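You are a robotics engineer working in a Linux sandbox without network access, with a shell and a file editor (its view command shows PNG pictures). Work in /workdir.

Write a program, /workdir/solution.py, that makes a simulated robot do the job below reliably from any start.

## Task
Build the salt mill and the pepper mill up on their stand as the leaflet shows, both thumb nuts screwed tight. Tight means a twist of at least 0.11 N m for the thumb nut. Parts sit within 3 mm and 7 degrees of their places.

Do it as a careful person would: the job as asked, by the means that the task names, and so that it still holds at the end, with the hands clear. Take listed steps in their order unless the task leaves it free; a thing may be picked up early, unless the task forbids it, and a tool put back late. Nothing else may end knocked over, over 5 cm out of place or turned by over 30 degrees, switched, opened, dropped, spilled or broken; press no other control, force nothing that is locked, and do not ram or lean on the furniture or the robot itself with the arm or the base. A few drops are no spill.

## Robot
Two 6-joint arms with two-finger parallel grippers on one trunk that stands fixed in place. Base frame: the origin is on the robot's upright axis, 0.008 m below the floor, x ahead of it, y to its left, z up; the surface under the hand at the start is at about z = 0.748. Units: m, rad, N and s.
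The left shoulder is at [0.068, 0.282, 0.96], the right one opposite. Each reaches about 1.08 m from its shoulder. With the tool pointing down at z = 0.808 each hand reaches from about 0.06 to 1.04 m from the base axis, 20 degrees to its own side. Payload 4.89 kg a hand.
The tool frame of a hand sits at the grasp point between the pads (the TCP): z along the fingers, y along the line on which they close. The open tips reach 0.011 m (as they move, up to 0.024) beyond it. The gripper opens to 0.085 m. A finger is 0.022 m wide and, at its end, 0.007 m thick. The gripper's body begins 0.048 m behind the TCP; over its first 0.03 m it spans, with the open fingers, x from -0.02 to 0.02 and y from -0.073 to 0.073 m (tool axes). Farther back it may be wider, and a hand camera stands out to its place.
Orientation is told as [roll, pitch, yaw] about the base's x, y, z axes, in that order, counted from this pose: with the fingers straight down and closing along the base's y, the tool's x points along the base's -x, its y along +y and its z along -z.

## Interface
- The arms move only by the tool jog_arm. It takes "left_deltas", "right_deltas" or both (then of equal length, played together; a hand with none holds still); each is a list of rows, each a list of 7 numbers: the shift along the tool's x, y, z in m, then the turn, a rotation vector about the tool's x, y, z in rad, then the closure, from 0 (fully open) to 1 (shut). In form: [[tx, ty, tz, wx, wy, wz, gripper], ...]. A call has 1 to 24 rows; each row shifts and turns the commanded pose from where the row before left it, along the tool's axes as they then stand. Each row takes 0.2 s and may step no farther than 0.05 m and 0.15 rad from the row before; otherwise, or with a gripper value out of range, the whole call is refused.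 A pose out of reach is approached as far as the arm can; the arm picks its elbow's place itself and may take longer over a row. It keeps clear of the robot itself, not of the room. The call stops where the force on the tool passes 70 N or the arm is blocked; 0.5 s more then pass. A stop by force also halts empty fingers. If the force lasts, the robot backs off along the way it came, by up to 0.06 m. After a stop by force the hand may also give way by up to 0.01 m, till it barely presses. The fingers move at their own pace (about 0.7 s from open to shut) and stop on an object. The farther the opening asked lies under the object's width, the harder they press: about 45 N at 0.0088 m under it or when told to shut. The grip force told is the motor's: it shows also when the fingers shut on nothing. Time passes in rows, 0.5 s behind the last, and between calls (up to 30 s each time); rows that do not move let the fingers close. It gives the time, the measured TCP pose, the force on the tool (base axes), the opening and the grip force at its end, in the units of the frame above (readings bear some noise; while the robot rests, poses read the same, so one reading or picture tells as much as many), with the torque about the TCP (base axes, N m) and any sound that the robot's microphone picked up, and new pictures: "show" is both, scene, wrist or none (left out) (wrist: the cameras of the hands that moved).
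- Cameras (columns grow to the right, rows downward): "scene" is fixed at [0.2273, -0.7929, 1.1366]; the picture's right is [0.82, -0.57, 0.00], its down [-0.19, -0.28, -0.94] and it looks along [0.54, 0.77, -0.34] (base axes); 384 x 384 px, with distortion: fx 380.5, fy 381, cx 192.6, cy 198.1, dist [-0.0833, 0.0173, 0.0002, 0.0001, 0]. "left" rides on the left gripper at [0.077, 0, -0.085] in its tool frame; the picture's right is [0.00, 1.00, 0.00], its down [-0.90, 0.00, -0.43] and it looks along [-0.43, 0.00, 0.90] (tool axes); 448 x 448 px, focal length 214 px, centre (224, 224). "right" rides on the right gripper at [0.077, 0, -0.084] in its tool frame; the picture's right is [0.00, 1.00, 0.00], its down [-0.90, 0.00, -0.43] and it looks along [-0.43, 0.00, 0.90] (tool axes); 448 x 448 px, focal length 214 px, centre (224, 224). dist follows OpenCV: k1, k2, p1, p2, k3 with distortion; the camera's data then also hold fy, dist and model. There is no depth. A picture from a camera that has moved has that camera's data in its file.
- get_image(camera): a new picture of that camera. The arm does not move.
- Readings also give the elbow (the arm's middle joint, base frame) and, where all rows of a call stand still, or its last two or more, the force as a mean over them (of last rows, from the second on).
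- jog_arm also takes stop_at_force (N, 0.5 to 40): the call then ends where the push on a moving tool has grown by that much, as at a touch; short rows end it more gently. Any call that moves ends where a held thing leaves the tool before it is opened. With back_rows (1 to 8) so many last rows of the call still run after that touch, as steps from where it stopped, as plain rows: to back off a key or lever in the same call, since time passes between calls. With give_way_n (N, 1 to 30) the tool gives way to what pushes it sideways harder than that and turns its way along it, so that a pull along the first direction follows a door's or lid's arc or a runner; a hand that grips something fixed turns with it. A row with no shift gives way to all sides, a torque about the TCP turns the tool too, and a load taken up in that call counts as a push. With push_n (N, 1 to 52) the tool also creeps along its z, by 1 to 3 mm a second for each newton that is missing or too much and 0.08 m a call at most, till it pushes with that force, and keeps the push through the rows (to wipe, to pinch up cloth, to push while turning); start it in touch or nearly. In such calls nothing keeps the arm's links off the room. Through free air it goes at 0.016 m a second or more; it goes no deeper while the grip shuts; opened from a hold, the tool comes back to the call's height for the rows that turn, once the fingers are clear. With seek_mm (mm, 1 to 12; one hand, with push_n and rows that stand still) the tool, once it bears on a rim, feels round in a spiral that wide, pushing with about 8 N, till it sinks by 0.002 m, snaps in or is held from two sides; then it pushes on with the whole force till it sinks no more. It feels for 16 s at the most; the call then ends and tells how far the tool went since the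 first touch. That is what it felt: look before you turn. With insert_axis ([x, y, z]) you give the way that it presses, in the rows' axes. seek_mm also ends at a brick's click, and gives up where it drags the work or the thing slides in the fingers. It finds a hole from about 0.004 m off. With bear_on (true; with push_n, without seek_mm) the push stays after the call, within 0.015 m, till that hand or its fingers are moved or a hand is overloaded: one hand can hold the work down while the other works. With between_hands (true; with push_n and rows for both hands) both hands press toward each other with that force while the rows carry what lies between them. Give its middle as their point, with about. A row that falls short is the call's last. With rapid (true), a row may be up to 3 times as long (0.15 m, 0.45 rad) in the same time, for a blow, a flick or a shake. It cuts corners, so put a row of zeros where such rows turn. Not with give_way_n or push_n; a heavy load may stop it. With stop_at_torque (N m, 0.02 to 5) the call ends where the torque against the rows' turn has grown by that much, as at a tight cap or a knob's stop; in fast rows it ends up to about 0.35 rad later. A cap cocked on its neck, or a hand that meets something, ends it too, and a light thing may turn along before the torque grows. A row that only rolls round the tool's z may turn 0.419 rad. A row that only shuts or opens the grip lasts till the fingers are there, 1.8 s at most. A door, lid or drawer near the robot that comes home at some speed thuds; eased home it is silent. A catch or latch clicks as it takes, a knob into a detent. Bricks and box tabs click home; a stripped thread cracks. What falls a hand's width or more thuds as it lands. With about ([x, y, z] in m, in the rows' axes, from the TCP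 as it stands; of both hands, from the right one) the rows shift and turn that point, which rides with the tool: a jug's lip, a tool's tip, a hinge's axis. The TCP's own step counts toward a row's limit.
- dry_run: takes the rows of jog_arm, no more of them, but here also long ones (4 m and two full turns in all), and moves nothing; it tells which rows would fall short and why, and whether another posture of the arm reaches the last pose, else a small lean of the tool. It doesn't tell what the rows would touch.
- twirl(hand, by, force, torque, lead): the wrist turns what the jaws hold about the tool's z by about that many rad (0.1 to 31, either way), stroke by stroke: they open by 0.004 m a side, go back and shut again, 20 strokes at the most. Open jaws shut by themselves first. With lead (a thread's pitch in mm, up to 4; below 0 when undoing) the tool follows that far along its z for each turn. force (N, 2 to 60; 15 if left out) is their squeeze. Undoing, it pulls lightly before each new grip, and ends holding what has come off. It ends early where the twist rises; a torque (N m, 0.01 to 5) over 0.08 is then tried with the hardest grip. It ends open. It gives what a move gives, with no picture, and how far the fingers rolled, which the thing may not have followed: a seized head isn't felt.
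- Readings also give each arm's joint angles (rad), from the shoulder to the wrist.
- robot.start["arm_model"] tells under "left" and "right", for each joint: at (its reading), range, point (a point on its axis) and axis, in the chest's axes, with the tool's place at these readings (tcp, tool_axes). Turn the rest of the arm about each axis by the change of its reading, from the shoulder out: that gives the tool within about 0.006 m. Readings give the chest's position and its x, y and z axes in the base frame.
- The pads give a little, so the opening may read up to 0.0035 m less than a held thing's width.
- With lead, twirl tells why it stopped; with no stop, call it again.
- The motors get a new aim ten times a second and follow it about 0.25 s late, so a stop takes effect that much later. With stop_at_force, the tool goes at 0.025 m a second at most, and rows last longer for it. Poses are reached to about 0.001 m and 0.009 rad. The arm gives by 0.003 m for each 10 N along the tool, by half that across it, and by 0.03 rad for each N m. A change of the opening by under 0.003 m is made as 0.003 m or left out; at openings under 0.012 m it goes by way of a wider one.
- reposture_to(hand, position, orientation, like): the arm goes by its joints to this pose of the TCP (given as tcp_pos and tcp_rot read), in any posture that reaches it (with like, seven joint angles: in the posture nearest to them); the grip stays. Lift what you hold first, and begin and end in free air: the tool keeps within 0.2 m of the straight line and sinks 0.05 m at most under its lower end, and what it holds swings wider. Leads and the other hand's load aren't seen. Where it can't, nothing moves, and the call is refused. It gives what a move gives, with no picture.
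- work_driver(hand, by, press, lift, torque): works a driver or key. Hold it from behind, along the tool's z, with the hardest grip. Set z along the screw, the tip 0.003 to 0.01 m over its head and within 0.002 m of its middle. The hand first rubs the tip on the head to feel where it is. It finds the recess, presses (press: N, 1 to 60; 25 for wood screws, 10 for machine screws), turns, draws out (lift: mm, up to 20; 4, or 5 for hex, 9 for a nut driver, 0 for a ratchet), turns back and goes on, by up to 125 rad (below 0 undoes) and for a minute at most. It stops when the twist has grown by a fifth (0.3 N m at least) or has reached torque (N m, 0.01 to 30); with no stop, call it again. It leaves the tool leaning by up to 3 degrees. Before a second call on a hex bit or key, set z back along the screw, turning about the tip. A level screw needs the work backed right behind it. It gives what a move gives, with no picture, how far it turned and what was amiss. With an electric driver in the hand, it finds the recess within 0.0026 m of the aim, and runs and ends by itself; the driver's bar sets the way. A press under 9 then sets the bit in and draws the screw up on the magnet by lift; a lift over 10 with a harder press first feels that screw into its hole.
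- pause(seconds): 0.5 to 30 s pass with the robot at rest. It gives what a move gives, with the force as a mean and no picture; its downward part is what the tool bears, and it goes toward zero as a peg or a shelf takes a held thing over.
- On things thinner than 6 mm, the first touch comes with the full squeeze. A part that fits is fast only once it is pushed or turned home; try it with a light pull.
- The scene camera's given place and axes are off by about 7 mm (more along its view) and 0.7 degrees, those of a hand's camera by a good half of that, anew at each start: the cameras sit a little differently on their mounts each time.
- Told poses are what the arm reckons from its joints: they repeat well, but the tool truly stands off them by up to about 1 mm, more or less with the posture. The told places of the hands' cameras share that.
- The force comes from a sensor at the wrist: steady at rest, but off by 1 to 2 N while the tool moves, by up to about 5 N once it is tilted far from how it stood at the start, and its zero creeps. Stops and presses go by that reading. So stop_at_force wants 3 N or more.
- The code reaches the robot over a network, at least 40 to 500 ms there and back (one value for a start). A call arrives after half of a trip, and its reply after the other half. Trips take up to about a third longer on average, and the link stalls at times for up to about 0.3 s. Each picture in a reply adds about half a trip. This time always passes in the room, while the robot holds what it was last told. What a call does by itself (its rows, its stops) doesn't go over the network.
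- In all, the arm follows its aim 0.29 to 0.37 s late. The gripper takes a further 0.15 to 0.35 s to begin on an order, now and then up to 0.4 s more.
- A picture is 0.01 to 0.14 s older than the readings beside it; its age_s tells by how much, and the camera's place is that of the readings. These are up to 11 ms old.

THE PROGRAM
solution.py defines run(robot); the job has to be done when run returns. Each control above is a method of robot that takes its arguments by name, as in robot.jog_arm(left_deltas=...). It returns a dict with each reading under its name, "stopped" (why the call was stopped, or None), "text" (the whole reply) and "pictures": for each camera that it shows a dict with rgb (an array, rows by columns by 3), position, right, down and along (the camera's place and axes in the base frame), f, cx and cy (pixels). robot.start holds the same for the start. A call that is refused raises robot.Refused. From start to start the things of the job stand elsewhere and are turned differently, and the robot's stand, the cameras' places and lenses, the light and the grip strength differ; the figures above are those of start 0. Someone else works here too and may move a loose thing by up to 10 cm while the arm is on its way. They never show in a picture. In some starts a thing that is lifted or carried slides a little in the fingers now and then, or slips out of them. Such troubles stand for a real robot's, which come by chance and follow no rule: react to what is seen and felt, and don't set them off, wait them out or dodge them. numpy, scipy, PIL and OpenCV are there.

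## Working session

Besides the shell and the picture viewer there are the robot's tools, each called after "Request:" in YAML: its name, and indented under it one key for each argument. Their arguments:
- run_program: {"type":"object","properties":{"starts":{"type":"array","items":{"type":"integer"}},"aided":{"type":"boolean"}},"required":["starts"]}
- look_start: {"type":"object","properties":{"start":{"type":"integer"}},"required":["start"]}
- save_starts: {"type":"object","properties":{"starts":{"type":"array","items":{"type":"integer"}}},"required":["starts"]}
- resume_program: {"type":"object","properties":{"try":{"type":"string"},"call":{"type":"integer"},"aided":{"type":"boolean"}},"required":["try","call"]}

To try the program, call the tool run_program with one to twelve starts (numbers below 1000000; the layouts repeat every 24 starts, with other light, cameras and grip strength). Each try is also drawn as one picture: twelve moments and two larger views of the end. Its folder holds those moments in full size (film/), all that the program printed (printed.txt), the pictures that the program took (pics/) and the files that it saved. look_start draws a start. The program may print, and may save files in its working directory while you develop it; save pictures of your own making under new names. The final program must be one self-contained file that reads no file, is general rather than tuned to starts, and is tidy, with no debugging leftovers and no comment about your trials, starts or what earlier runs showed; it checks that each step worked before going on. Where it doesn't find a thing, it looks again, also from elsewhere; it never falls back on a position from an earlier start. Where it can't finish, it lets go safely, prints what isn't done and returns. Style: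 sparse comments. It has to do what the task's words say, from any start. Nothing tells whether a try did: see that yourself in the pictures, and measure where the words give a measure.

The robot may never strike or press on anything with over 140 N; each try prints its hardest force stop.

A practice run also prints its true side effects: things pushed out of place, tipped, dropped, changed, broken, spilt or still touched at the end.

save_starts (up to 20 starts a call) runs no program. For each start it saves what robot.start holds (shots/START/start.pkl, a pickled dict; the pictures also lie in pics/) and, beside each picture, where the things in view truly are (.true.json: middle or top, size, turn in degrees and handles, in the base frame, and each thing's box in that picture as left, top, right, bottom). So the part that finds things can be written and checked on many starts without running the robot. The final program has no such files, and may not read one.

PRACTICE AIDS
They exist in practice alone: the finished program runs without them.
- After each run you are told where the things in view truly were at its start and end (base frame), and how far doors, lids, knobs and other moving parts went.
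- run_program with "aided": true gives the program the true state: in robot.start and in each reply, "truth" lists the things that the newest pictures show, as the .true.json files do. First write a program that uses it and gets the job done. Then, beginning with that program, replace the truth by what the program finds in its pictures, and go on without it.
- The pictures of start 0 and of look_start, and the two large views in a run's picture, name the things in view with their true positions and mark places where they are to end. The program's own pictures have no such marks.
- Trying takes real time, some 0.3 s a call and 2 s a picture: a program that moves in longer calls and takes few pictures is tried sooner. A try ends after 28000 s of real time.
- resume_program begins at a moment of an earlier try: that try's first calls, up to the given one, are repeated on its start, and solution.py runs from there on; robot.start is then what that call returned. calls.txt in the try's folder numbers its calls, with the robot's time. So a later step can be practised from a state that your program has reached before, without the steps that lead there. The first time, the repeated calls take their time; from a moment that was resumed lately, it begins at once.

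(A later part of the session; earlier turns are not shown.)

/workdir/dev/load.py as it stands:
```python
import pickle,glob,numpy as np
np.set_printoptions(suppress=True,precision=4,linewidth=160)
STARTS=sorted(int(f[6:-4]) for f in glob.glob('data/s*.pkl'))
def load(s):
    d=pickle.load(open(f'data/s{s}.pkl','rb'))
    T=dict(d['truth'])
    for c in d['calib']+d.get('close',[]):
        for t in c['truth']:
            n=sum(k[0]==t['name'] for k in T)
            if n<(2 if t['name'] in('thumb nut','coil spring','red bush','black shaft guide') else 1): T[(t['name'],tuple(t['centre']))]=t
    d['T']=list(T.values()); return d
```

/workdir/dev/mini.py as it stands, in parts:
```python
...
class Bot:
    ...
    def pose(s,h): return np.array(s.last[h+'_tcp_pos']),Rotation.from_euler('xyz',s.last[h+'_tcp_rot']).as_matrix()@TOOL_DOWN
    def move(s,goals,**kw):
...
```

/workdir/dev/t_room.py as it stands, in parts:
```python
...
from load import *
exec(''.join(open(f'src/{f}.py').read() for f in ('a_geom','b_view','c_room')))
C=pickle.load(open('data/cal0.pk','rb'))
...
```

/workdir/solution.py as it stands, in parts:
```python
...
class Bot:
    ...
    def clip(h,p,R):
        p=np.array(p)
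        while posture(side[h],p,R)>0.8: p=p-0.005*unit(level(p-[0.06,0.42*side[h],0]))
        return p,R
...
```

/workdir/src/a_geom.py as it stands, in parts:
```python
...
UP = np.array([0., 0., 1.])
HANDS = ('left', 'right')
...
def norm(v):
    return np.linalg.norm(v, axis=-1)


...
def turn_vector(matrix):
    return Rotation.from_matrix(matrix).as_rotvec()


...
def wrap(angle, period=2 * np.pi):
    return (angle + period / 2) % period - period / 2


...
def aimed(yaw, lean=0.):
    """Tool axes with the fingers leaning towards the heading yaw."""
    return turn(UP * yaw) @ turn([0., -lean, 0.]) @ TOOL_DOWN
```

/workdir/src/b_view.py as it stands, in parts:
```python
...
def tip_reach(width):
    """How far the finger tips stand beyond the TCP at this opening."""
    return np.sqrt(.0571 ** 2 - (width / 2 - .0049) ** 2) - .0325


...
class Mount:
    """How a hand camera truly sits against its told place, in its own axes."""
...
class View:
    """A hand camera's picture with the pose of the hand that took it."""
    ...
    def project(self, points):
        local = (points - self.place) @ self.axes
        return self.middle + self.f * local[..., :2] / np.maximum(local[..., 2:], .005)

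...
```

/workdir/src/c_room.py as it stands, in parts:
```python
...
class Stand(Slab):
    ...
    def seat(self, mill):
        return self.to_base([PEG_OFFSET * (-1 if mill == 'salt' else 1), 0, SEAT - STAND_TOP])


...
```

```bash
cd /workdir && cat dev/mini.py dev/base0.py dev/collect1.py dev/cal0.py tr.py mont.py rect.py
```

```text
import pickle
def posture(side,p,R):
    S=np.array([0.06,0.42*side,0.96]); z=R[:,2]; W=p-0.242*z; r=W-S
    th=np.arctan2(r[1],r[0])+side*np.arcsin(0.134/norm(r[:2])); v=heading(th+np.pi/2); d=unit(np.cross(z,v))
    return norm(W-0.1*d+side*0.134*v-S)
class Bot:
    def __init__(s,robot):
        s.r=robot; s.last=robot.start; s.g={'left':0.,'right':0.}
    def pose(s,h): return np.array(s.last[h+'_tcp_pos']),Rotation.from_euler('xyz',s.last[h+'_tcp_rot']).as_matrix()@TOOL_DOWN
    def move(s,goals,**kw):
        n=1
        for h,(p,R) in goals.items():
            p0,Ra=s.pose(h); n=int(max(n,np.ceil(norm(p-p0)/0.045),np.ceil(norm(turn_vector(Ra.T@R))/0.14)))
        rows={}
        for h,(p,R) in goals.items():
            p0,Ra=s.pose(h); w=turn_vector(Ra.T@R)
            rows[h+'_deltas']=[[*map(float,(Ra@turn(w*i/n)).T@(p-p0)/n),*map(float,w/n),s.g[h]] for i in range(n)]+[[0]*6+[s.g[h]]]
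        s.last=s.r.jog_arm(**rows,**kw)
        if s.last['stopped']: print('stopped',s.last['stopped'])
        return s.last
import numpy as np, cv2, time, os, sys, pickle
from scipy.spatial.transform import Rotation as Rot
R0=np.diag([-1.,1.,-1.])
def rot_of(rpy): return Rot.from_euler('xyz',rpy).as_matrix()@R0
def rpy_of(R): return Rot.from_matrix(R@R0).as_euler('xyz')
def down(yaw=0,pitch=0,roll=0): return rot_of([roll,pitch,yaw])
class Bot:
    def __init__(s,robot):
        s.r=robot; s.last=robot.start; s.g={'left':0.,'right':0.}
    def pose(s,h): return np.array(s.last[h+'_tcp_pos']),rot_of(s.last[h+'_tcp_rot'])
    def rows(s,h,p,R,g=None,step=0.045,turn=0.14):
        p0,Ra=s.pose(h)
        if g is not None: s.g[h]=g
        w=Rot.from_matrix(Ra.T@R).as_rotvec()
        n=int(max(1,np.ceil(np.linalg.norm(p-p0)/step),np.ceil(np.linalg.norm(w)/turn)))
        out=[]
        for i in range(n):
            Ri=Ra@Rot.from_rotvec(w*i/n).as_matrix()
            out.append([*map(float,Ri.T@(p-p0)/n),*map(float,w/n),s.g[h]])
        return out
    def move(s,h,p,R=None,g=None,step=0.045,**kw):
        if R is None: R=s.pose(h)[1]
        rows=s.rows(h,np.array(p,float),R,g,step)
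        for i in range(0,len(rows),24):
            s.last=s.r.jog_arm(**{h+'_deltas':rows[i:i+24]},**kw)
            if s.last['stopped']: print('stopped',s.last['stopped']); break
        return s.last
    def img(s,c):
        r=s.r.get_image(camera=c); return r
CAM=np.array([0.077,0,-0.085])
def cam_pose(target,dist,R,ang=0.05):
    d=R@np.array([-np.sin(ang),0,np.cos(ang)])
    return np.array(target)-dist*d-R@CAM
def save(r,cam,name):
    cv2.imwrite(name+'.png',r['pictures'][cam]['rgb'][:,:,::-1]); pickle.dump(r['pictures'][cam],open(name+'.pkl','wb'))
def run(robot):
    b=Bot(robot); out=dict(survey=[],calib=[],close=[],truth={},start=robot.start)
    side=dict(left=1,right=-1)
    def keep(key,r,**kw):
        for h,c in r['pictures'].items():
            if h!='scene': out[key].append(dict(c,hand=h,tcp=b.pose(h),width=r[h+'_width'],truth=r['truth'],**kw))
        if key=='survey':
            for t in r['truth']: out['truth'][(t['name'],tuple(t['centre']))]=t
    def clip(h,p,R):
        p=np.array(p)
        while posture(side[h],p,R)>0.8: p=p-0.005*unit(level(p-[0.06,0.42*side[h],0]))
        return p,R
    for t in robot.start['truth']: out['truth'][(t['name'],tuple(t['centre']))]=t
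    st=[t for t in robot.start['truth'] if 'stand' in t['name']][0]
    c=np.array(st['centre']); z0=st['foot_top_z'][0]
    for i,(x,lean) in enumerate(((-0.07,0),(0.07,0.1),(0.24,0.35))):
        for y in (0.09,0.25,0.41)[::1 if i%2 else -1]:
            keep('survey',b.move({'left':clip('left',[c[0]+x,c[1]+y,1.02],aimed(0,lean)),'right':clip('right',[c[0]+x,c[1]+y-0.5,1.02],aimed(0,lean))},show='wrist'))
    for h,o in (('left','right'),('right','left')):
        b.move({o:(np.array([0.5,0.55*side[o],1.03]),aimed(0)),h:(np.array([c[0],c[1]+.1*side[h],1.0]),aimed(0))})
        for d,yaw,lean in [((0,0,.2),0,0),((0,0,.2),1.6,0),((0,0,.2),0,-.3),((0,0,.2),-1.6,0),((-.06,0.03,.2),-.5,.5),((0.0,0,.11),0,0)]:
            p=np.array([c[0],c[1],z0])+d
            if d[2]<.15: b.move({h:(p+[0,0,.09],aimed(0))})
            keep('calib',b.move({h:clip(h,p,aimed(yaw,lean))},show='wrist'))
        b.move({h:(p+[0,0,.12],aimed(0))})
        T=list(out['truth'].values())
        for k,t in sorted(enumerate(T),key=lambda kt:kt[1]['centre'][0]):
            q=np.array(t['centre'])
            if 'stand' in t['name'] or (q[1]-c[1])*side[h]<=0: continue
            for j in range(2):
                lean=0.0 if norm(q[:2]-[0.06,0.42*side[h]])<0.8 else 0.45
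                yaw=0 if j==0 else -side[h]*0.9
                p=q+(0.05*heading(yaw) if j else 0)
                tops=[u['foot_top_z'][1]-(0.0 if norm(np.array(u['centre'][:2])-p[:2])<0.11 else 0.03) for u in T if norm(np.array(u['centre'][:2])-p[:2])<0.11 or norm(np.array(u['centre'][:2])-(p-0.1*heading(yaw))[:2])<0.07]
                p[2]=max([t['foot_top_z'][1]+0.05+0.02*j]+[z+0.03 for z in tops])
                p0,Ra=b.pose(h)
                b.move({h:(np.array([*p0[:2],max(p0[2],z0+.2)]),Ra)})
                b.move({h:clip(h,[*p[:2],max(p[2],z0+.2)],aimed(yaw,lean))})
                keep('close',b.move({h:clip(h,p,aimed(yaw,lean))},show='wrist'),part=t)
        p0,Ra=b.pose(h)
        b.move({h:clip(h,[*p0[:2],z0+.24],Ra)})
    pickle.dump(out,open('data.pkl','wb'))
import sys; sys.path.insert(0,'dev')
from load import *
exec(open('src/a_geom.py').read()+open('src/b_view.py').read())
G=dict(L=95,W=55.05,lx=49.4,ly=-41.7,lw=24.87,lh=7.82,lz=0.9,px=49.4,pw=3.86,pz=4.8,H=16)
def model(G):
    top=dashes(frame_lines(0,0,G['L'],G['W'],0,15),6); bot=dashes(frame_lines(0,0,G['L'],G['W'],-G['H'],15),12)
    lab=dashes(sum([frame_lines(s*G['lx'],G['ly'],G['lw'],G['lh'],G['lz'],2) for s in (-1,1)],[]),3.8)
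    peg=dashes(sum([frame_lines(s*G['px'],0,G['pw'],G['pw'],G['pz'],2) for s in (-1,1)],[]),2)
    A=[top,bot,lab,peg]
    return np.vstack([a[0] for a in A])*MM,np.vstack([a[1] for a in A]),np.concatenate([[i]*len(a[0]) for i,a in enumerate(A)])
def calib(d,verbose=False):
    M={h:Mount() for h in HANDS}
    V=[View(c,M[c['hand']],*c['tcp'],c['width']) for c in d['calib']+d['survey']]
    hs=[HANDS.index(c['hand']) for c in d['calib']+d['survey']]
    t=[t for t in d['T'] if 'stand' in t['name']][0]
    s=t['size'][0]/.19; pos=np.array([*t['centre'][:2],t['foot_top_z'][0]+.02*s]); yaw=np.radians(t['yaw']); p0=pos.copy(); s0=s
    P,T,K=model(G); keys=[k for k in G if k!='lx']
    D=[(model({**G,k:G[k]+.01})[0]-P)/.01 for k in keys]
    n=5+18+6*len(V)+len(keys); x=np.zeros(n)
    stiff=np.r_[[1]*5,([100]*3+[50]*3+[700]*3)*2,([2000]*3+[600]*3)*len(V),[.1]*len(keys)]
    for reach in (10,8,6,4,3,2,2,2):
        rows=[];off=[];tr=[];kk=[]
        Rz=turn(UP*yaw); W=pos+s*P@Rz.T; Tw=T@Rz.T; out=np.cross(Tw,UP)
        for i,(v,h) in enumerate(zip(V,hs)):
            face=dot(out,unit(v.place-W)); use=np.where(K==0,face<-.02,np.where(K==1,face>.05,reach<5))
            nu=x[23+6*i:29+6*i]; Wv=W-x[11+9*h:14+9*h]-nu[:3]-np.cross(nu[3:],W-v.place)
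            g,o,w=v.match(Wv,Tw,reach); J=np.zeros((len(W),n))
            J[:,:3]=g;J[:,3]=dot(g,np.cross(UP,W-pos));J[:,4]=dot(g,W-pos)
            r=-np.cross(W-v.place,g)
            J[:,5+9*h:14+9*h]=np.c_[-g@v.axes,r@v.axes,-g]; J[:,23+6*i:29+6*i]=np.c_[-g,r]
            if reach<3: J[:,-len(keys):]=np.stack([dot(g,s*a@Rz.T) for a in D],1)
            rows.append(J);off.append(o);tr.append(w*use);kk.append(K)
        rows,off,tr,kk=np.vstack(rows),np.concatenate(off),np.concatenate(tr),np.concatenate(kk)
        x[:5]=0;x[-len(keys):]=0
        st=robust_step(rows,off,tr,stiff,x,reach/3); x+=st
        pos=pos+st[:3];yaw+=st[3];s*=1+st[4]
        for h in range(2): M[HANDS[h]].shift=x[5+9*h:8+9*h].copy(); M[HANDS[h]].twist=x[8+9*h:11+9*h].copy()
        for v in V: v.update()
    res=off-rows@st
    if verbose:
        np.set_printoptions(precision=2)
        print((pos-p0)*1e3,round(s/s0,4),round(np.degrees(yaw)-t['yaw'],1),x[5:23]*1e3,'nu',x[23:-len(keys)].reshape(-1,6).std(0)*1e3,'res',np.array([np.median(abs(res[(tr>.3)&(kk==k)])) for k in range(4)]))
    return M,V,(pos,yaw,s),dict(zip(keys,x[-len(keys):]))
if __name__=='__main__':
    A=[];C={}
    for s in STARTS:
        M,V,st,g=calib(load(s),True); A.append(g); C[s]=({h:(m.shift,m.twist) for h,m in M.items()},st)
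    print({k:(round(G[k]+np.mean([a[k] for a in A]),2),round(np.std([a[k] for a in A]),2)) for k in A[0]})
    pickle.dump(C,open('data/cal0.pk','wb'))
import json,glob
def truth(s):
    out={}
    for c in ['scene','right','left']:
        for t in json.load(open(f'shots/{s}/pics/000_{c}.true.json'))['things']:
            out[(t['name'],tuple(t['centre']))]=t
    return sorted(out.values(),key=lambda t:t['name'])
if __name__=='__main__':
    import sys
    for s in sys.argv[1:]:
        print('---',s)
        for t in truth(s):
            print({k:v for k,v in t.items() if k!='box'}.values())
import sys
from PIL import Image, ImageDraw
def mont(files,out='m.png',cols=3,size=640):
    rows=(len(files)+cols-1)//cols
    im=Image.new('RGB',(cols*size,rows*size))
    for i,f in enumerate(files):
        a=Image.open(f).convert('RGB').resize((size,size),Image.LANCZOS)
        ImageDraw.Draw(a).text((3,3),'/'.join(f.split('/')[-3:]),fill=(0,255,0))
        im.paste(a,((i%cols)*size,(i//cols)*size))
    im.save(out)
if __name__=='__main__':
    mont(sys.argv[3:],cols=int(sys.argv[1]),size=int(sys.argv[2]))
import numpy as np, cv2, pickle
def proj(c,P):
    d=P-np.array(c['position']); z=d@np.array(c['along'])
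    return np.stack([c['cx']-.5+c['f']*(d@np.array(c['right']))/z,c['cy']-.5+c['f']*(d@np.array(c['down']))/z],-1)
def rect(c,o,u,v,ur,vr,ppm,grid=10,gain=1.0):
    U,V=np.meshgrid(np.arange(ur[0],ur[1],1/ppm),np.arange(vr[1],vr[0],-1/ppm))
    P=np.array(o)+(U[...,None]*np.array(u)+V[...,None]*np.array(v))/1000
    m=proj(c,P).astype(np.float32)
    im=cv2.remap(np.ascontiguousarray(c['rgb'][:,:,::-1]),m[...,0],m[...,1],cv2.INTER_CUBIC)
    im=(255*(im/255.)**(1/gain)).astype(np.uint8)
    ov=im.copy()
    for a in range(int(np.ceil(ur[0]/grid))*grid,int(ur[1]),grid):
        x=int((a-ur[0])*ppm); cv2.line(ov,(x,0),(x,im.shape[0]),(0,255,0)); cv2.putText(im,str(a),(x,10),0,0.35,(0,255,255));cv2.putText(ov,str(a),(x,10),0,0.35,(0,255,255))
    for a in range(int(np.ceil(vr[0]/grid))*grid,int(vr[1]),grid):
        y=int((vr[1]-a)*ppm); cv2.line(ov,(0,y),(im.shape[1],y),(0,255,0)); cv2.putText(im,str(a),(0,y),0,0.35,(0,255,255));cv2.putText(ov,str(a),(0,y),0,0.35,(0,255,255))
    return cv2.addWeighted(im,0.75,ov,0.25,0)
```

View /workdir/m.png

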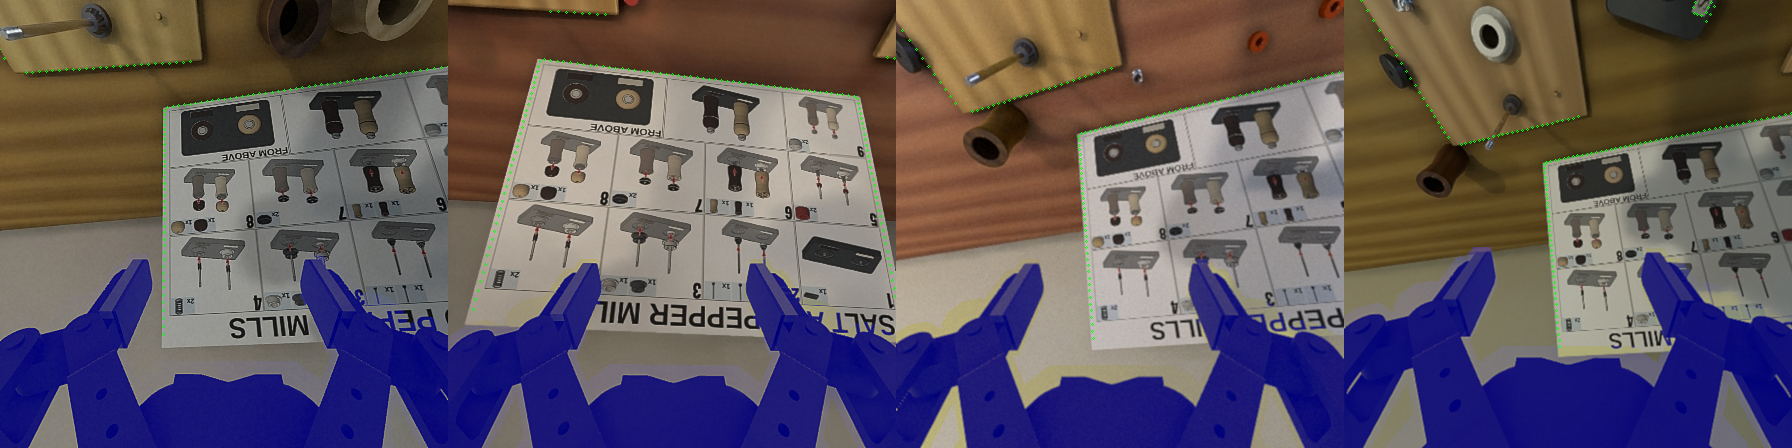

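```bash
cd /workdir && export OMP_NUM_THREADS=1 && cat > dev/closeups.py <<'E'
import sys; sys.path.insert(0,'dev')
from load import *
import cv2
exec(''.join(open(f'src/{f}.py').read() for f in ('a_geom','b_view')))
C=pickle.load(open('data/cal0.pk','rb'))
ims=[]
for s in map(int,sys.argv[1:]):
    d=load(s); M={h:Mount() for h in HANDS}
    for h in HANDS: M[h].shift,M[h].twist=C[s][0][h]
    for c in d['close']:
        v=View(c,M[c['hand']],*c['tcp'],c['width']); t=c['part']; p=np.array(t['centre'])
        uv=v.project(p); r=max(t['size'])*.8*v.f/norm(p-v.place)+6
        A=np.array([[100/r,0,100-uv[0]*100/r],[0,100/r,100-uv[1]*100/r]])
        im=cv2.warpAffine(v.rgb[:,:,::-1],A,(200,200),flags=cv2.INTER_CUBIC)[::-1,::-1].copy()
        cv2.putText(im,t['name'][:22],(2,10),0,.4,(0,255,0)); ims.append(im)
while len(ims)%9: ims.append(ims[0]*0)
cv2.imwrite('m.png',np.vstack([np.hstack(ims[i:i+9]) for i in range(0,len(ims),9)]))
E
python3 dev/closeups.py 22 && python3 tr.py 22
```

```text
--- 22
dict_values(['black shaft guide', [0.739, 0.274, 0.763], [0.036, 0.038, 0.015], -72.0, 0, [0.755, 0.77]])
dict_values(['black shaft guide', [0.557, -0.355, 0.763], [0.036, 0.038, 0.015], 43.0, 0, [0.755, 0.77]])
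dict_values(['coil spring', [0.756, 0.204, 0.766], [0.011, 0.011, 0.022], 143.0, 0, [0.755, 0.777]])
dict_values(['coil spring', [0.713, -0.168, 0.754], [0.011, 0.011, 0.022], -76.0, 0, [0.743, 0.765]])
dict_values(['dark mill body', [0.814, -0.445, 0.787], [0.048, 0.048, 0.088], 144.0, 0, [0.743, 0.831]])
dict_values(['dark mill head', [0.677, 0.295, 0.761], [0.049, 0.049, 0.035], 172.0, 0, [0.743, 0.778]])
dict_values(['grey burr ring', [0.824, 0.179, 0.765], [0.048, 0.048, 0.02], 77.0, 0, [0.755, 0.775]])
dict_values(['grey burr shaft', [0.768, -0.32, 0.825], [0.026, 0.026, 0.139], -105.0, 0, [0.755, 0.895]])
dict_values(['pale mill body', [0.984, 0.28, 0.787], [0.048, 0.048, 0.088], 118.0, 0, [0.743, 0.831]])
dict_values(['pale mill head', [0.664, -0.45, 0.761], [0.049, 0.049, 0.035], 105.0, 0, [0.743, 0.778]])
dict_values(['red bush', [0.863, 0.345, 0.749], [0.017, 0.017, 0.011], 71.0, 0, [0.743, 0.754]])
dict_values(['red bush', [0.544, -0.016, 0.749], [0.017, 0.017, 0.011], -112.0, 0, [0.743, 0.754]])
dict_values(['slate mill stand', [0.794, -0.051, 0.757], [0.199, 0.115, 0.027], 147.0, 0, [0.743, 0.77]])
dict_values(['thumb nut', [0.905, 0.299, 0.753], [0.023, 0.023, 0.018], -15.0, 0, [0.743, 0.762]])
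dict_values(['white burr ring', [0.71, -0.277, 0.765], [0.048, 0.048, 0.02], -31.0, 0, [0.755, 0.775]])
dict_values(['white burr shaft', [0.889, 0.144, 0.825], [0.026, 0.026, 0.139], -105.0, 0, [0.755, 0.895]])
```

View /workdir/m.png

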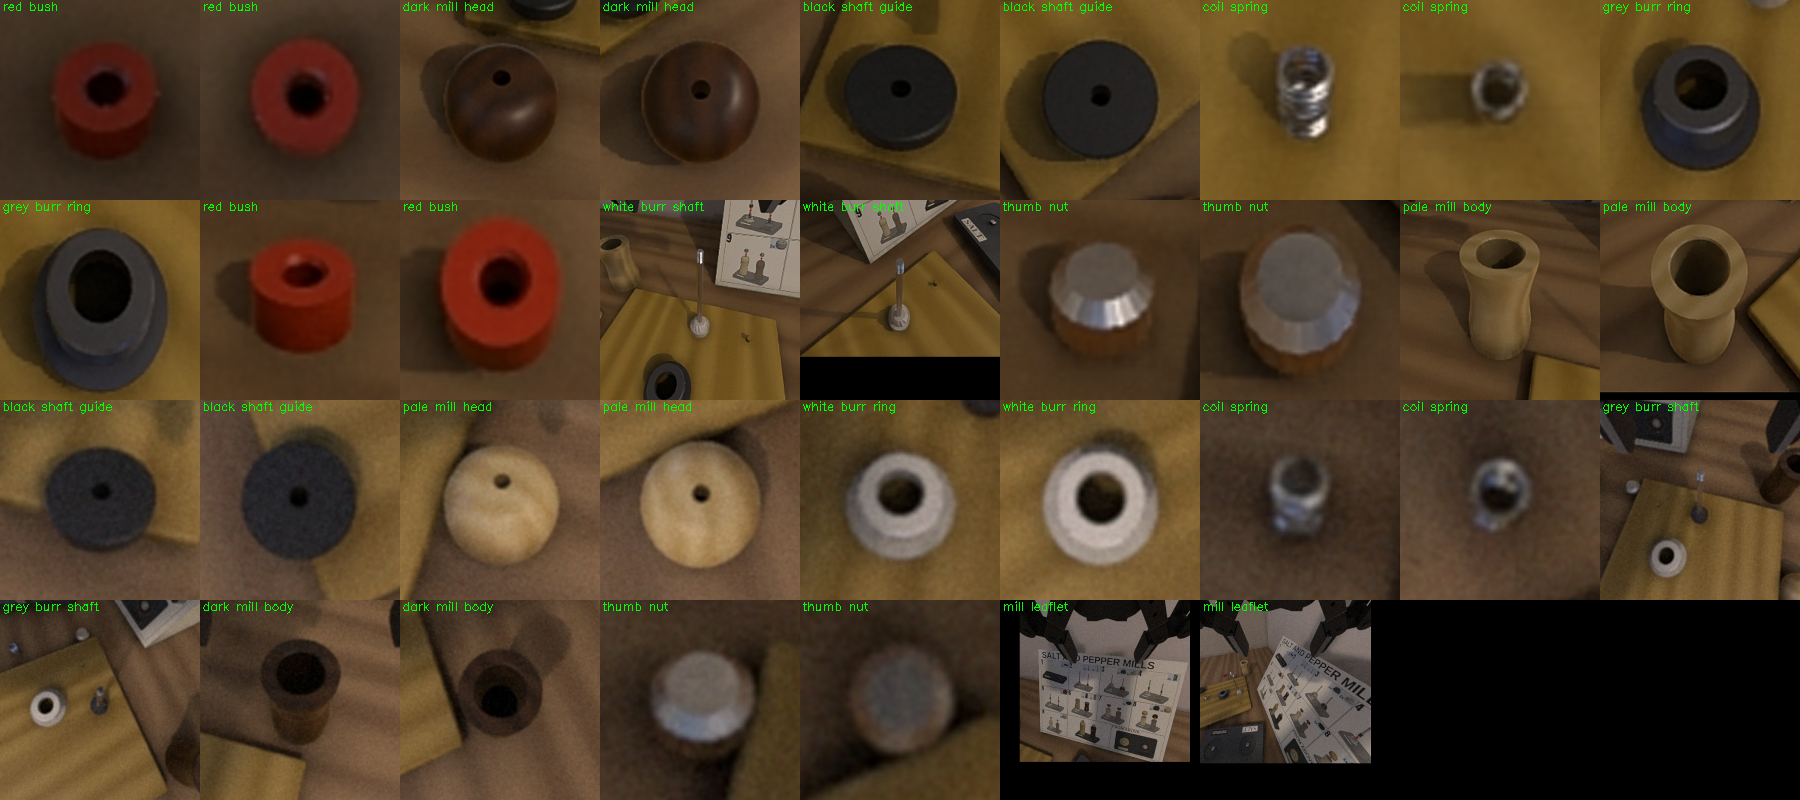

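```bash
cd /workdir && export OMP_NUM_THREADS=1 && python3 -c "
import sys; sys.path.insert(0,'dev')
from load import *
print(pickle.load(open('data/cal0.pk','rb'))[22]); print([t for t in load(22)['T'] if 'nut' in t['name']])"
cat > dev/mech.py <<'E'
H='right'
np.set_printoptions(suppress=True,precision=2,linewidth=160)
class Mech(Bot):
    def say(s,tag):
        r=s.last; print(tag,'t',r['time'],np.array(r[H+'_tcp_pos'])*1e3,'F',r.get(H+'_mean force',r[H+'_wrist_force']),'T',r[H+'_torque'],'w',r[H+'_width'],r['stopped'])
    def go(s,p,R=None,fine=False,**kw):
        R=s.pose(H)[1] if R is None else R
        s.move({H:(np.array(p),R)},**kw)
        if fine:
            for i in range(2):
                p0,Ra=s.pose(H); e=Ra.T@(p-p0); w=turn_vector(Ra.T@R); d=np.round(e/.0012)*.0012
                if not d.any(): break
                s.last=s.r.jog_arm(**{H+'_deltas':[[*map(float,d),0,0,0,s.g[H]],[0]*6+[s.g[H]]]},**kw)
            p0,Ra=s.pose(H); print('   fine',Ra.T@(p-p0)*1e3,turn_vector(Ra.T@R)*1e3)
    def grip(s,w):
        s.g[H]=float(np.clip(1-w/.0853,0,1)); s.last=s.r.jog_arm(**{H+'_deltas':[[0]*6+[s.g[H]]]*3})
    def down(s,d,f=4,**kw):
        p0,Ra=s.pose(H); n=int(np.ceil(d/.04)) if d>.04 else int(np.ceil(d/.002))
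        s.last=s.r.jog_arm(**{H+'_deltas':[[*map(float,-Ra.T@UP*d/n),0,0,0,s.g[H]]]*n},stop_at_force=f,**kw)
    def high(s,z=1.0):
        p,R=s.pose(H); s.go(np.r_[p[:2],z])
    def pick(s,p,R,w,z=1.0):
        s.g[H]=1-min(w+.02,.085)/.0853
        s.go(np.r_[p[:2],1.0],R); s.go(p+UP*.04,R,True); s.go(p,R,True); s.grip(0); s.say('grip'); s.high(z)
    def release(s,z=1.0):
        s.grip(s.last[H+'_width']+.012); s.say('rel'); s.high(z)
    def truth(s,k): 
        print([(t['name'],t['centre'],t['yaw'],t['foot_top_z'],t.get('tilt')) for t in s.r.get_image(camera=H)['truth'] if k in t['name']])
E
cat > dev/m1.py <<'E'
def run(robot):
    b=Mech(robot); s=1.047; T=.7435; B=T+.0114*s
    st=Stand(STAND[0],STAND[1],STAND[2]); seat=st.seat('pepper'); print(seat*1e3)
    b.move({'left':(np.array([.35,.38,1.05]),aimed(0))})
    b.pick(np.array([.768,-.32,B+.1335*s-.008]),aimed(np.radians(-15)),.006)
    R=aimed(wrap(st.yaw,np.pi/2)); p=seat+UP*(.1335*s-.008)
    b.go(np.r_[p[:2],1.0],R); b.go(p+UP*.014,R,True,show='wrist'); b.down(.018,show='wrist'); b.say('shaft'); print(p*1e3); b.release(); b.truth('grey burr shaft')
    for name,xy,z,h,lean,w,zs in (('ring',(.71,-.277),B,.0135,.62,.038,0),('spring',(.713,-.168),T,.013,.45,.011,.0185),('bush',(.544,-.016),T,.007,.45,.017,.0395),
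          ('body',(.814,-.445),T,.074,0,.048,.0035),('guide',(.557,-.355),B,.010,0,.038,.082),('head',(.664,-.45),T,.010,0,.049,.0875)):
        R=aimed(0.3,lean); off=UP*h*s-R[:,2]*(tip_reach(w)-.005)
        b.pick(np.r_[xy,z]+off,R,w,1.03)
        tip=seat+UP*.1335*s
        b.go(np.r_[(seat+off)[:2],1.03],R); b.go(tip+off+UP*.005,R,True,show='wrist'); b.down(.014,show='wrist'); b.say(name+' in'); print((tip+off)*1e3)
        if not b.last['stopped']: b.down((.1335-zs)*s-.005,show='wrist'); b.say(name+' down'); print((seat+off+UP*zs*s)*1e3)
        b.release(1.03); b.truth(name); b.truth('grey burr shaft')
E
cat > dev/mk.sh <<'E'
#!/bin/bash
cat src/a_geom.py src/b_view.py src/c_room.py "$@" > solution.py
E
chmod +x dev/mk.sh
python3 -c "
import pickle
p,y,s=pickle.load(open('data/cal0.pk','rb'))[22][1]; print('STAND=',[list(map(float,p)),float(y),float(s)])" > dev/st22.py; dev/mk.sh dev/mini.py dev/mech.py dev/st22.py dev/m1.py; cat dev/st22.py
```

```text
({'left': (array([-0.0011, -0.0044,  0.0064]), array([-0.0042,  0.0003,  0.0027])), 'right': (array([ 0.0011,  0.0019, -0.0004]), array([-0.0008, -0.0001, -0.0031]))}, (array([ 0.7942, -0.0513,  0.7651]), np.float64(2.5619302655249734), np.float64(1.0427436623844861)))
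[{'name': 'thumb nut', 'centre': [0.905, 0.299, 0.753], 'size': [0.023, 0.023, 0.018], 'yaw': -15.0, 'tilt': 0, 'foot_top_z': [0.743, 0.762]}, {'name': 'thumb nut', 'centre': [0.816, -0.213, 0.753], 'size': [0.023, 0.023, 0.018], 'yaw': 46.0, 'tilt': 0, 'foot_top_z': [0.743, 0.762]}]
STAND= [[0.7942400954820805, -0.05127546125679626, 0.7650960927229761], 2.5619302655249734, 1.0427436623844861]
```

Request:
run_program:
  starts: [22]
  aided: true

```text
start 22: the program ran to its end; ended at 180 s after 102 calls; force stops 0; side effects: none; picture: runs/011_start22/film.png
truly, at the start (base frame, m): slate mill stand middle [0.794, -0.051, 0.757], turned 147.0 degrees; white burr shaft middle [0.889, 0.144, 0.825], turned -105.0 degrees; white burr ring middle [0.71, -0.277, 0.765], turned -31.0 degrees; coil spring middle [0.756, 0.204, 0.766], turned 143.0 degrees; red bush middle [0.863, 0.345, 0.749], turned 71.0 degrees; pale mill body middle [0.984, 0.28, 0.787], turned 118.0 degrees; black shaft guide middle [0.739, 0.274, 0.763], turned -72.0 degrees; pale mill head middle [0.664, -0.45, 0.761], turned 105.0 degrees; grey burr shaft middle [0.768, -0.32, 0.825], turned -105.0 degrees; grey burr ring middle [0.824, 0.179, 0.765], turned 77.0 degrees; coil spring middle [0.713, -0.168, 0.754], turned -76.0 degrees; red bush middle [0.544, -0.016, 0.749], turned -112.0 degrees; dark mill body middle [0.814, -0.445, 0.787], turned 144.0 degrees; black shaft guide middle [0.557, -0.355, 0.763], turned 43.0 degrees; dark mill head middle [0.677, 0.295, 0.761], turned 172.0 degrees; thumb nut middle [0.905, 0.299, 0.753], turned -15.0 degrees
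truly, at the end (base frame, m): slate mill stand middle [0.794, -0.051, 0.757], turned 147.0 degrees; white burr shaft middle [0.889, 0.144, 0.825], turned -105.0 degrees; coil spring middle [0.756, 0.204, 0.766], turned 143.0 degrees; red bush middle [0.863, 0.345, 0.749], turned 71.0 degrees; pale mill body middle [0.984, 0.28, 0.787], turned 118.0 degrees; black shaft guide middle [0.739, 0.274, 0.763], turned -72.0 degrees; pale mill head middle [0.751, -0.023, 0.872], turned 107.0 degrees; grey burr shaft middle [0.751, -0.023, 0.832], turned -123.0 degrees; grey burr ring middle [0.824, 0.179, 0.765], turned 77.0 degrees; dark mill body middle [0.752, -0.024, 0.81], turned 144.0 degrees; dark mill head middle [0.677, 0.295, 0.761], turned 172.0 degrees; thumb nut middle [0.905, 0.299, 0.753], turned -15.0 degrees; thumb nut middle [0.816, -0.213, 0.753], turned 46.0 degrees; mill leaflet middle [1.023, -0.11, 0.876], turned -102.0 degrees; left mill board middle [0.815, 0.174, 0.754], turned -105.0 degrees; right mill board middle [0.688, -0.309, 0.754], turned -105.0 degrees
88.2] F [-0.4, 0.0, -1.1] T [-0.02, -0.06, 0.01] w 0.0475 None
[751.14 -23.06 996.78]
body down t 126.5 [751.9 -23.5 860.6] F [0.0, -0.1, 0.2] T [0.0, 0.02, 0.03] w 0.0475 stopped in row 4 (right hand): the force on the tool changed by as much as was asked; the commanded pose now lies on the row's line, as far along as the tool got
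[751.14 -23.06 860.67]
rel t 128.2 [751.9 -23.5 860.6] F [0.17, 0.16, -0.43] T [-0.03, 0.04, 0.03] w 0.0597 None
[('pale mill body', [0.984, 0.28, 0.787], 118.0, [0.743, 0.831], 0), ('dark mill body', [0.752, -0.024, 0.81], 144.0, [0.766, 0.854], 0)]
[('grey burr shaft', [0.751, -0.023, 0.832], -123.0, [0.762, 0.902], 0)]
   fine [-0.42 -0.34 -0.24] [-0. -3.  2.]
   fine [-0.35 -0.21 -0.14] [ 0.01 -4.   -7.  ]
grip t 137.7 [ 556.6 -354.9  783.7] F [-0.34, -0.01, -0.06] T [0.02, -0.07, 0.04] w 0.0372 None
   fine [ 0.36  0.37 -0.3 ] [1. 2. 4.]
guide in t 146.3 [751.5 -23.3 921.9] F [-0.1, -0.2, -0.6] T [0.03, 0.0, 0.01] w 0.0361 None
[751.14 -23.06 931.3 ]
guide down t 149.3 [751.5 -23.2 876.4] F [0.1, -0.4, -0.1] T [0.04, 0.01, 0.02] w 0.0361 stopped in row 2 (right hand): the force on the tool changed by as much as was asked; the commanded pose now lies on the row's line, as far along as the tool got
[751.14 -23.06 877.37]
rel t 151.1 [751.5 -23.2 876.4] F [0.02, -0.21, -0.27] T [0.03, 0.01, 0.02] w 0.0479 None
[('black shaft guide', [0.739, 0.274, 0.763], -72.0, [0.755, 0.77], 0), ('black shaft guide', [0.752, -0.023, 0.855], 35.0, [0.848, 0.863], 0)]
[('grey burr shaft', [0.751, -0.023, 0.832], -123.0, [0.762, 0.902], 0)]
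   fine [ 0.45  0.24 -0.3 ] [ 0.  0. -3.]
   fine [-0.16 -0.16  0.8 ] [ 7.    0.01 -3.  ]
grip t 163.1 [ 663.4 -448.6  775.9] F [-4.65, 4.33, 16.05] T [0.65, 0.33, 0.08] w 0.0486 None
   fine [-0.26  0.69  0.3 ] [-0.01 -4.    4.  ]
head in t 174.2 [750.9 -23.6 920.9] F [-0.1, -0.4, -0.9] T [0.06, -0.01, 0.01] w 0.0486 None
[751.14 -23.06 929.59]
head down t 176.6 [750.6 -23.5 888.6] F [0.0, 0.0, -0.3] T [0.0, -0.01, 0.01] w 0.0486 stopped in row 2 (right hand): the force on the tool changed by as much as was asked; the commanded pose now lies on the row's line, as far along as the tool got
[751.14 -23.06 881.43]
rel t 178.3 [750.6 -23.5 888.6] F [0.15, 0.15, -0.33] T [0.0, 0.03, 0.02] w 0.0608 None
[('pale mill head', [0.751, -0.023, 0.872], 107.0, [0.854, 0.889], 0), ('dark mill head', [0.677, 0.295, 0.761], 172.0, [0.743, 0.778], 0)]
[('grey burr shaft', [0.751, -0.023, 0.832], -123.0, [0.762, 0.902], 0)]
```

```bash
cd /workdir && cut -c1-170 runs/011_start22/printed.txt | head -42; ls runs/011_start22/pics | grep png | tr '\n' ' '; python3 mont.py 5 380 $(ls runs/011_start22/pics/*right.png | sed -n '2,3p;5,6p;9,11p;13,15p;18,19p;23p;26,27p')
```

```text
[751.14 -23.06 763.22]
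   fine [0.24 0.14 0.59] [ 0.   0.  -0.2]
   fine [-0.01 -0.41 -0.21] [ 0.   0.  -0.2]
grip t 8.9 [ 768.1 -319.6  887. ] F [-0.11, -0.68, -0.71] T [0.03, -0.04, 0.0] w 0.0061 None
   fine [ 0.24 -0.11  0.11] [-0.    4.   -0.34]
shaft t 17.0 [751.5 -22.9 894.1] F [-0.3, 0.0, 0.2] T [-0.02, 0.01, 0.03] w 0.0061 stopped in row 9 (right hand): the force on the tool changed by as much as was asked; t
[751.14 -23.06 894.99]
rel t 18.9 [751.5 -23.  894.1] F [-0.22, -0.19, -0.35] T [0.01, -0.01, 0.02] w 0.0179 None
[('grey burr shaft', [0.751, -0.022, 0.832], -123.0, [0.762, 0.902], 0)]
   fine [ 0.4  -0.07 -0.02] [-0.84 -1.    1.63]
   fine [ 0.14  0.03 -0.32] [-0.84 -2.    1.63]
grip t 27.8 [ 700.5 -280.   784.2] F [-1.44, -0.73, 0.5] T [-0.01, -0.12, 0.04] w 0.0376 None
   fine [ 0.26  0.52 -0.36] [0. 1. 0.]
ring in t 35.9 [741.3 -26.3 922.3] F [-1.0, -1.3, 0.3] T [0.05, -0.03, 0.11] w 0.0376 None
[741.24 -26.12 931.64]
ring down t 42.2 [741.6 -26.9 791.1] F [-1.3, -1.5, 0.7] T [0.09, -0.14, 0.12] w 0.0376 stopped in row 4 (right hand): the force on the tool changed by as much as was ask
[741.24 -26.12 791.87]
rel t 43.8 [741.5 -26.9 791. ] F [-1.32, -1.41, 0.45] T [0.08, -0.13, 0.11] w 0.0498 None
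[('white burr ring', [0.751, -0.024, 0.772], -31.0, [0.762, 0.782], 0), ('coil spring', [0.756, 0.204, 0.766], 143.0, [0.755, 0.777], 0), ('grey burr ring', [0.824, 0.179
[('grey burr shaft', [0.751, -0.023, 0.832], -123.0, [0.762, 0.902], 0)]
   fine [-0.2   0.41  0.26] [ 1.13 -3.   -1.81]
   fine [-0.05  0.41 -0.15] [ 1.13 -3.   -1.81]
grip t 53.9 [ 705.  -170.9  774.6] F [-0.44, -0.89, 0.27] T [0.05, -0.04, 0.05] w 0.011 None
   fine [-0.24  0.75  0.28] [ 1.57  0.   -0.9 ]
spring in t 63.7 [742.9 -26.3 925.3] F [-0.5, -1.1, -0.2] T [0.1, -0.07, 0.09] w 0.011 None
[743.   -25.58 934.25]
spring down t 69.3 [742.8 -26.7 813.4] F [-0.5, -0.8, 0.4] T [0.08, -0.12, 0.06] w 0.011 stopped in row 3 (right hand): the force on the tool changed by as much as was as
[743.   -25.58 813.85]
rel t 71.0 [742.8 -26.7 813.4] F [-0.62, -0.73, 0.03] T [0.06, -0.09, 0.05] w 0.0232 None
[('coil spring', [0.756, 0.204, 0.766], 143.0, [0.755, 0.777], 0), ('coil spring', [0.751, -0.024, 0.793], -72.0, [0.782, 0.804], 0)]
[('grey burr shaft', [0.751, -0.023, 0.832], -123.0, [0.762, 0.902], 0)]
   fine [ 0.34  0.34 -0.25] [-0.08  2.02  8.1 ]
   fine [-0.27 -0.54  0.27] [ 2.7  -1.99 -2.71]
grip t 81.4 [535.6 -18.2 769.7] F [-1.0, -1.61, 4.4] T [-0.01, -0.1, 0.03] w 0.0163 None
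   fine [0.52 0.64 0.45] [-0.87  0.   -1.8 ]
bush in t 91.4 [742.8 -26.8 919.2] F [-1.0, -0.9, -0.1] T [0.06, -0.12, 0.06] w 0.0163 None
[743.05 -25.57 927.87]
bush down t 96.2 [743.  -26.2 828.2] F [-0.8, -0.8, 0.4] T [0.06, -0.12, 0.08] w 0.0163 stopped in row 3 (right hand): the force on the tool changed by as much as was ask
[743.05 -25.57 829.45]
rel t 97.9 [743.1 -26.2 828.2] F [-0.74, -0.85, -0.03] T [0.06, -0.12, 0.08] w 0.0289 None
[('red bush', [0.863, 0.345, 0.749], 71.0, [0.743, 0.754], 0), ('red bush', [0.751, -0.024, 0.809], -118.0, [0.804, 0.815], 0)]
[('grey burr shaft', [0.751, -0.023, 0.832], -123.0, [0.762, 0.902], 0)]
000_left.png 000_right.png 000_scene.png 010_right.png 011_right.png 015_right.png 024_right.png 025_right.png 027_right.png 031_right.png 032_right.png 042_right.png 044_right.png 045_right.png 046_right.png 047_right.png 051_right.png 052_right.png 062_right.png 064_right.png 065_right.png 066_right.png 067_right.png 071_right.png 072_right.png 081_right.png 082_right.png 084_right.png 085_right.png 086_right.png 090_right.png 091_right.png 100_right.png 101_right.png 102_right.png 106_right.png 107_right.png 117_right.png 119_right.png 120_right.png 121_right.png 122_right.png 126_right.png 127_right.png 
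```

View /workdir/m.png

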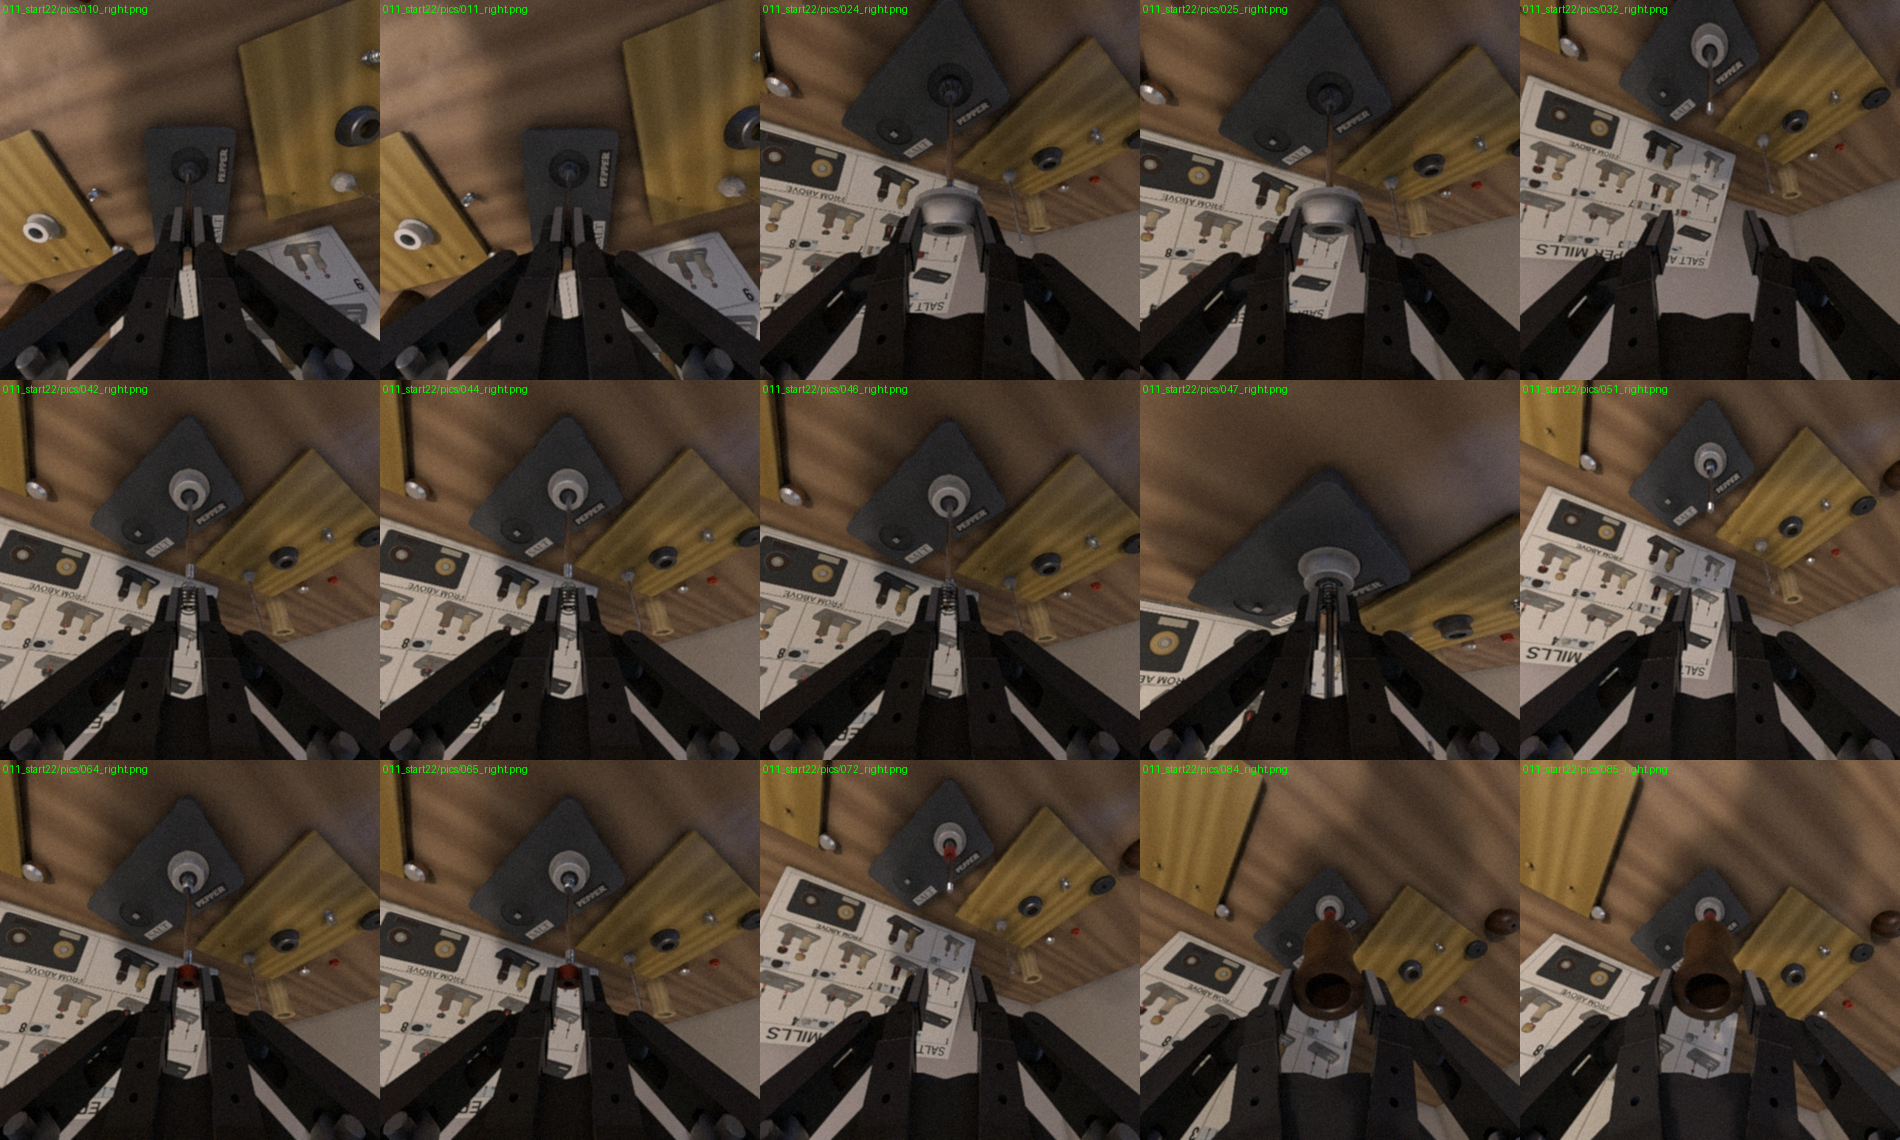

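```bash
cd /workdir && tail -3 runs/011_start22/calls.txt | cut -c1-200; cat > dev/m2.py <<'E'
def run(robot):
    b=Mech(robot); s=1.047; T=.7435; B=T+.0114*s
    b.last=robot.pause(seconds=.5)
    st=Stand(STAND[0],STAND[1],STAND[2]); seat=st.seat('pepper')-UP*.0009; print(seat*1e3)
    R=aimed(np.radians(75)); off=UP*(.003+tip_reach(.023))
    b.pick(np.r_[.816,-.213,T]+off,R,.023)
    tip=seat+UP*.1335*s; R=aimed(.3)
    b.go(np.r_[(seat+off)[:2],1.0],R); b.go(tip+off+UP*.005,R,True,show='wrist'); b.down(.014,show='wrist'); b.say('nut in'); print((tip+off)*1e3); b.truth('nut')
    for i in range(4):
        b.last=robot.twirl(hand=H,by=20,force=15,torque=.18,lead=1.0); print(b.last['text'][-700:] if i else b.last['text']); b.say('twirl'); b.truth('nut'); b.truth('grey burr shaft'); b.truth('head')
        print([k for k in b.last])
E
dev/mk.sh dev/mini.py dev/mech.py dev/st22.py dev/m2.py
```

```text
100 180.1 s jog_arm
101 180.2 s get_image
102 180.3 s get_image
```

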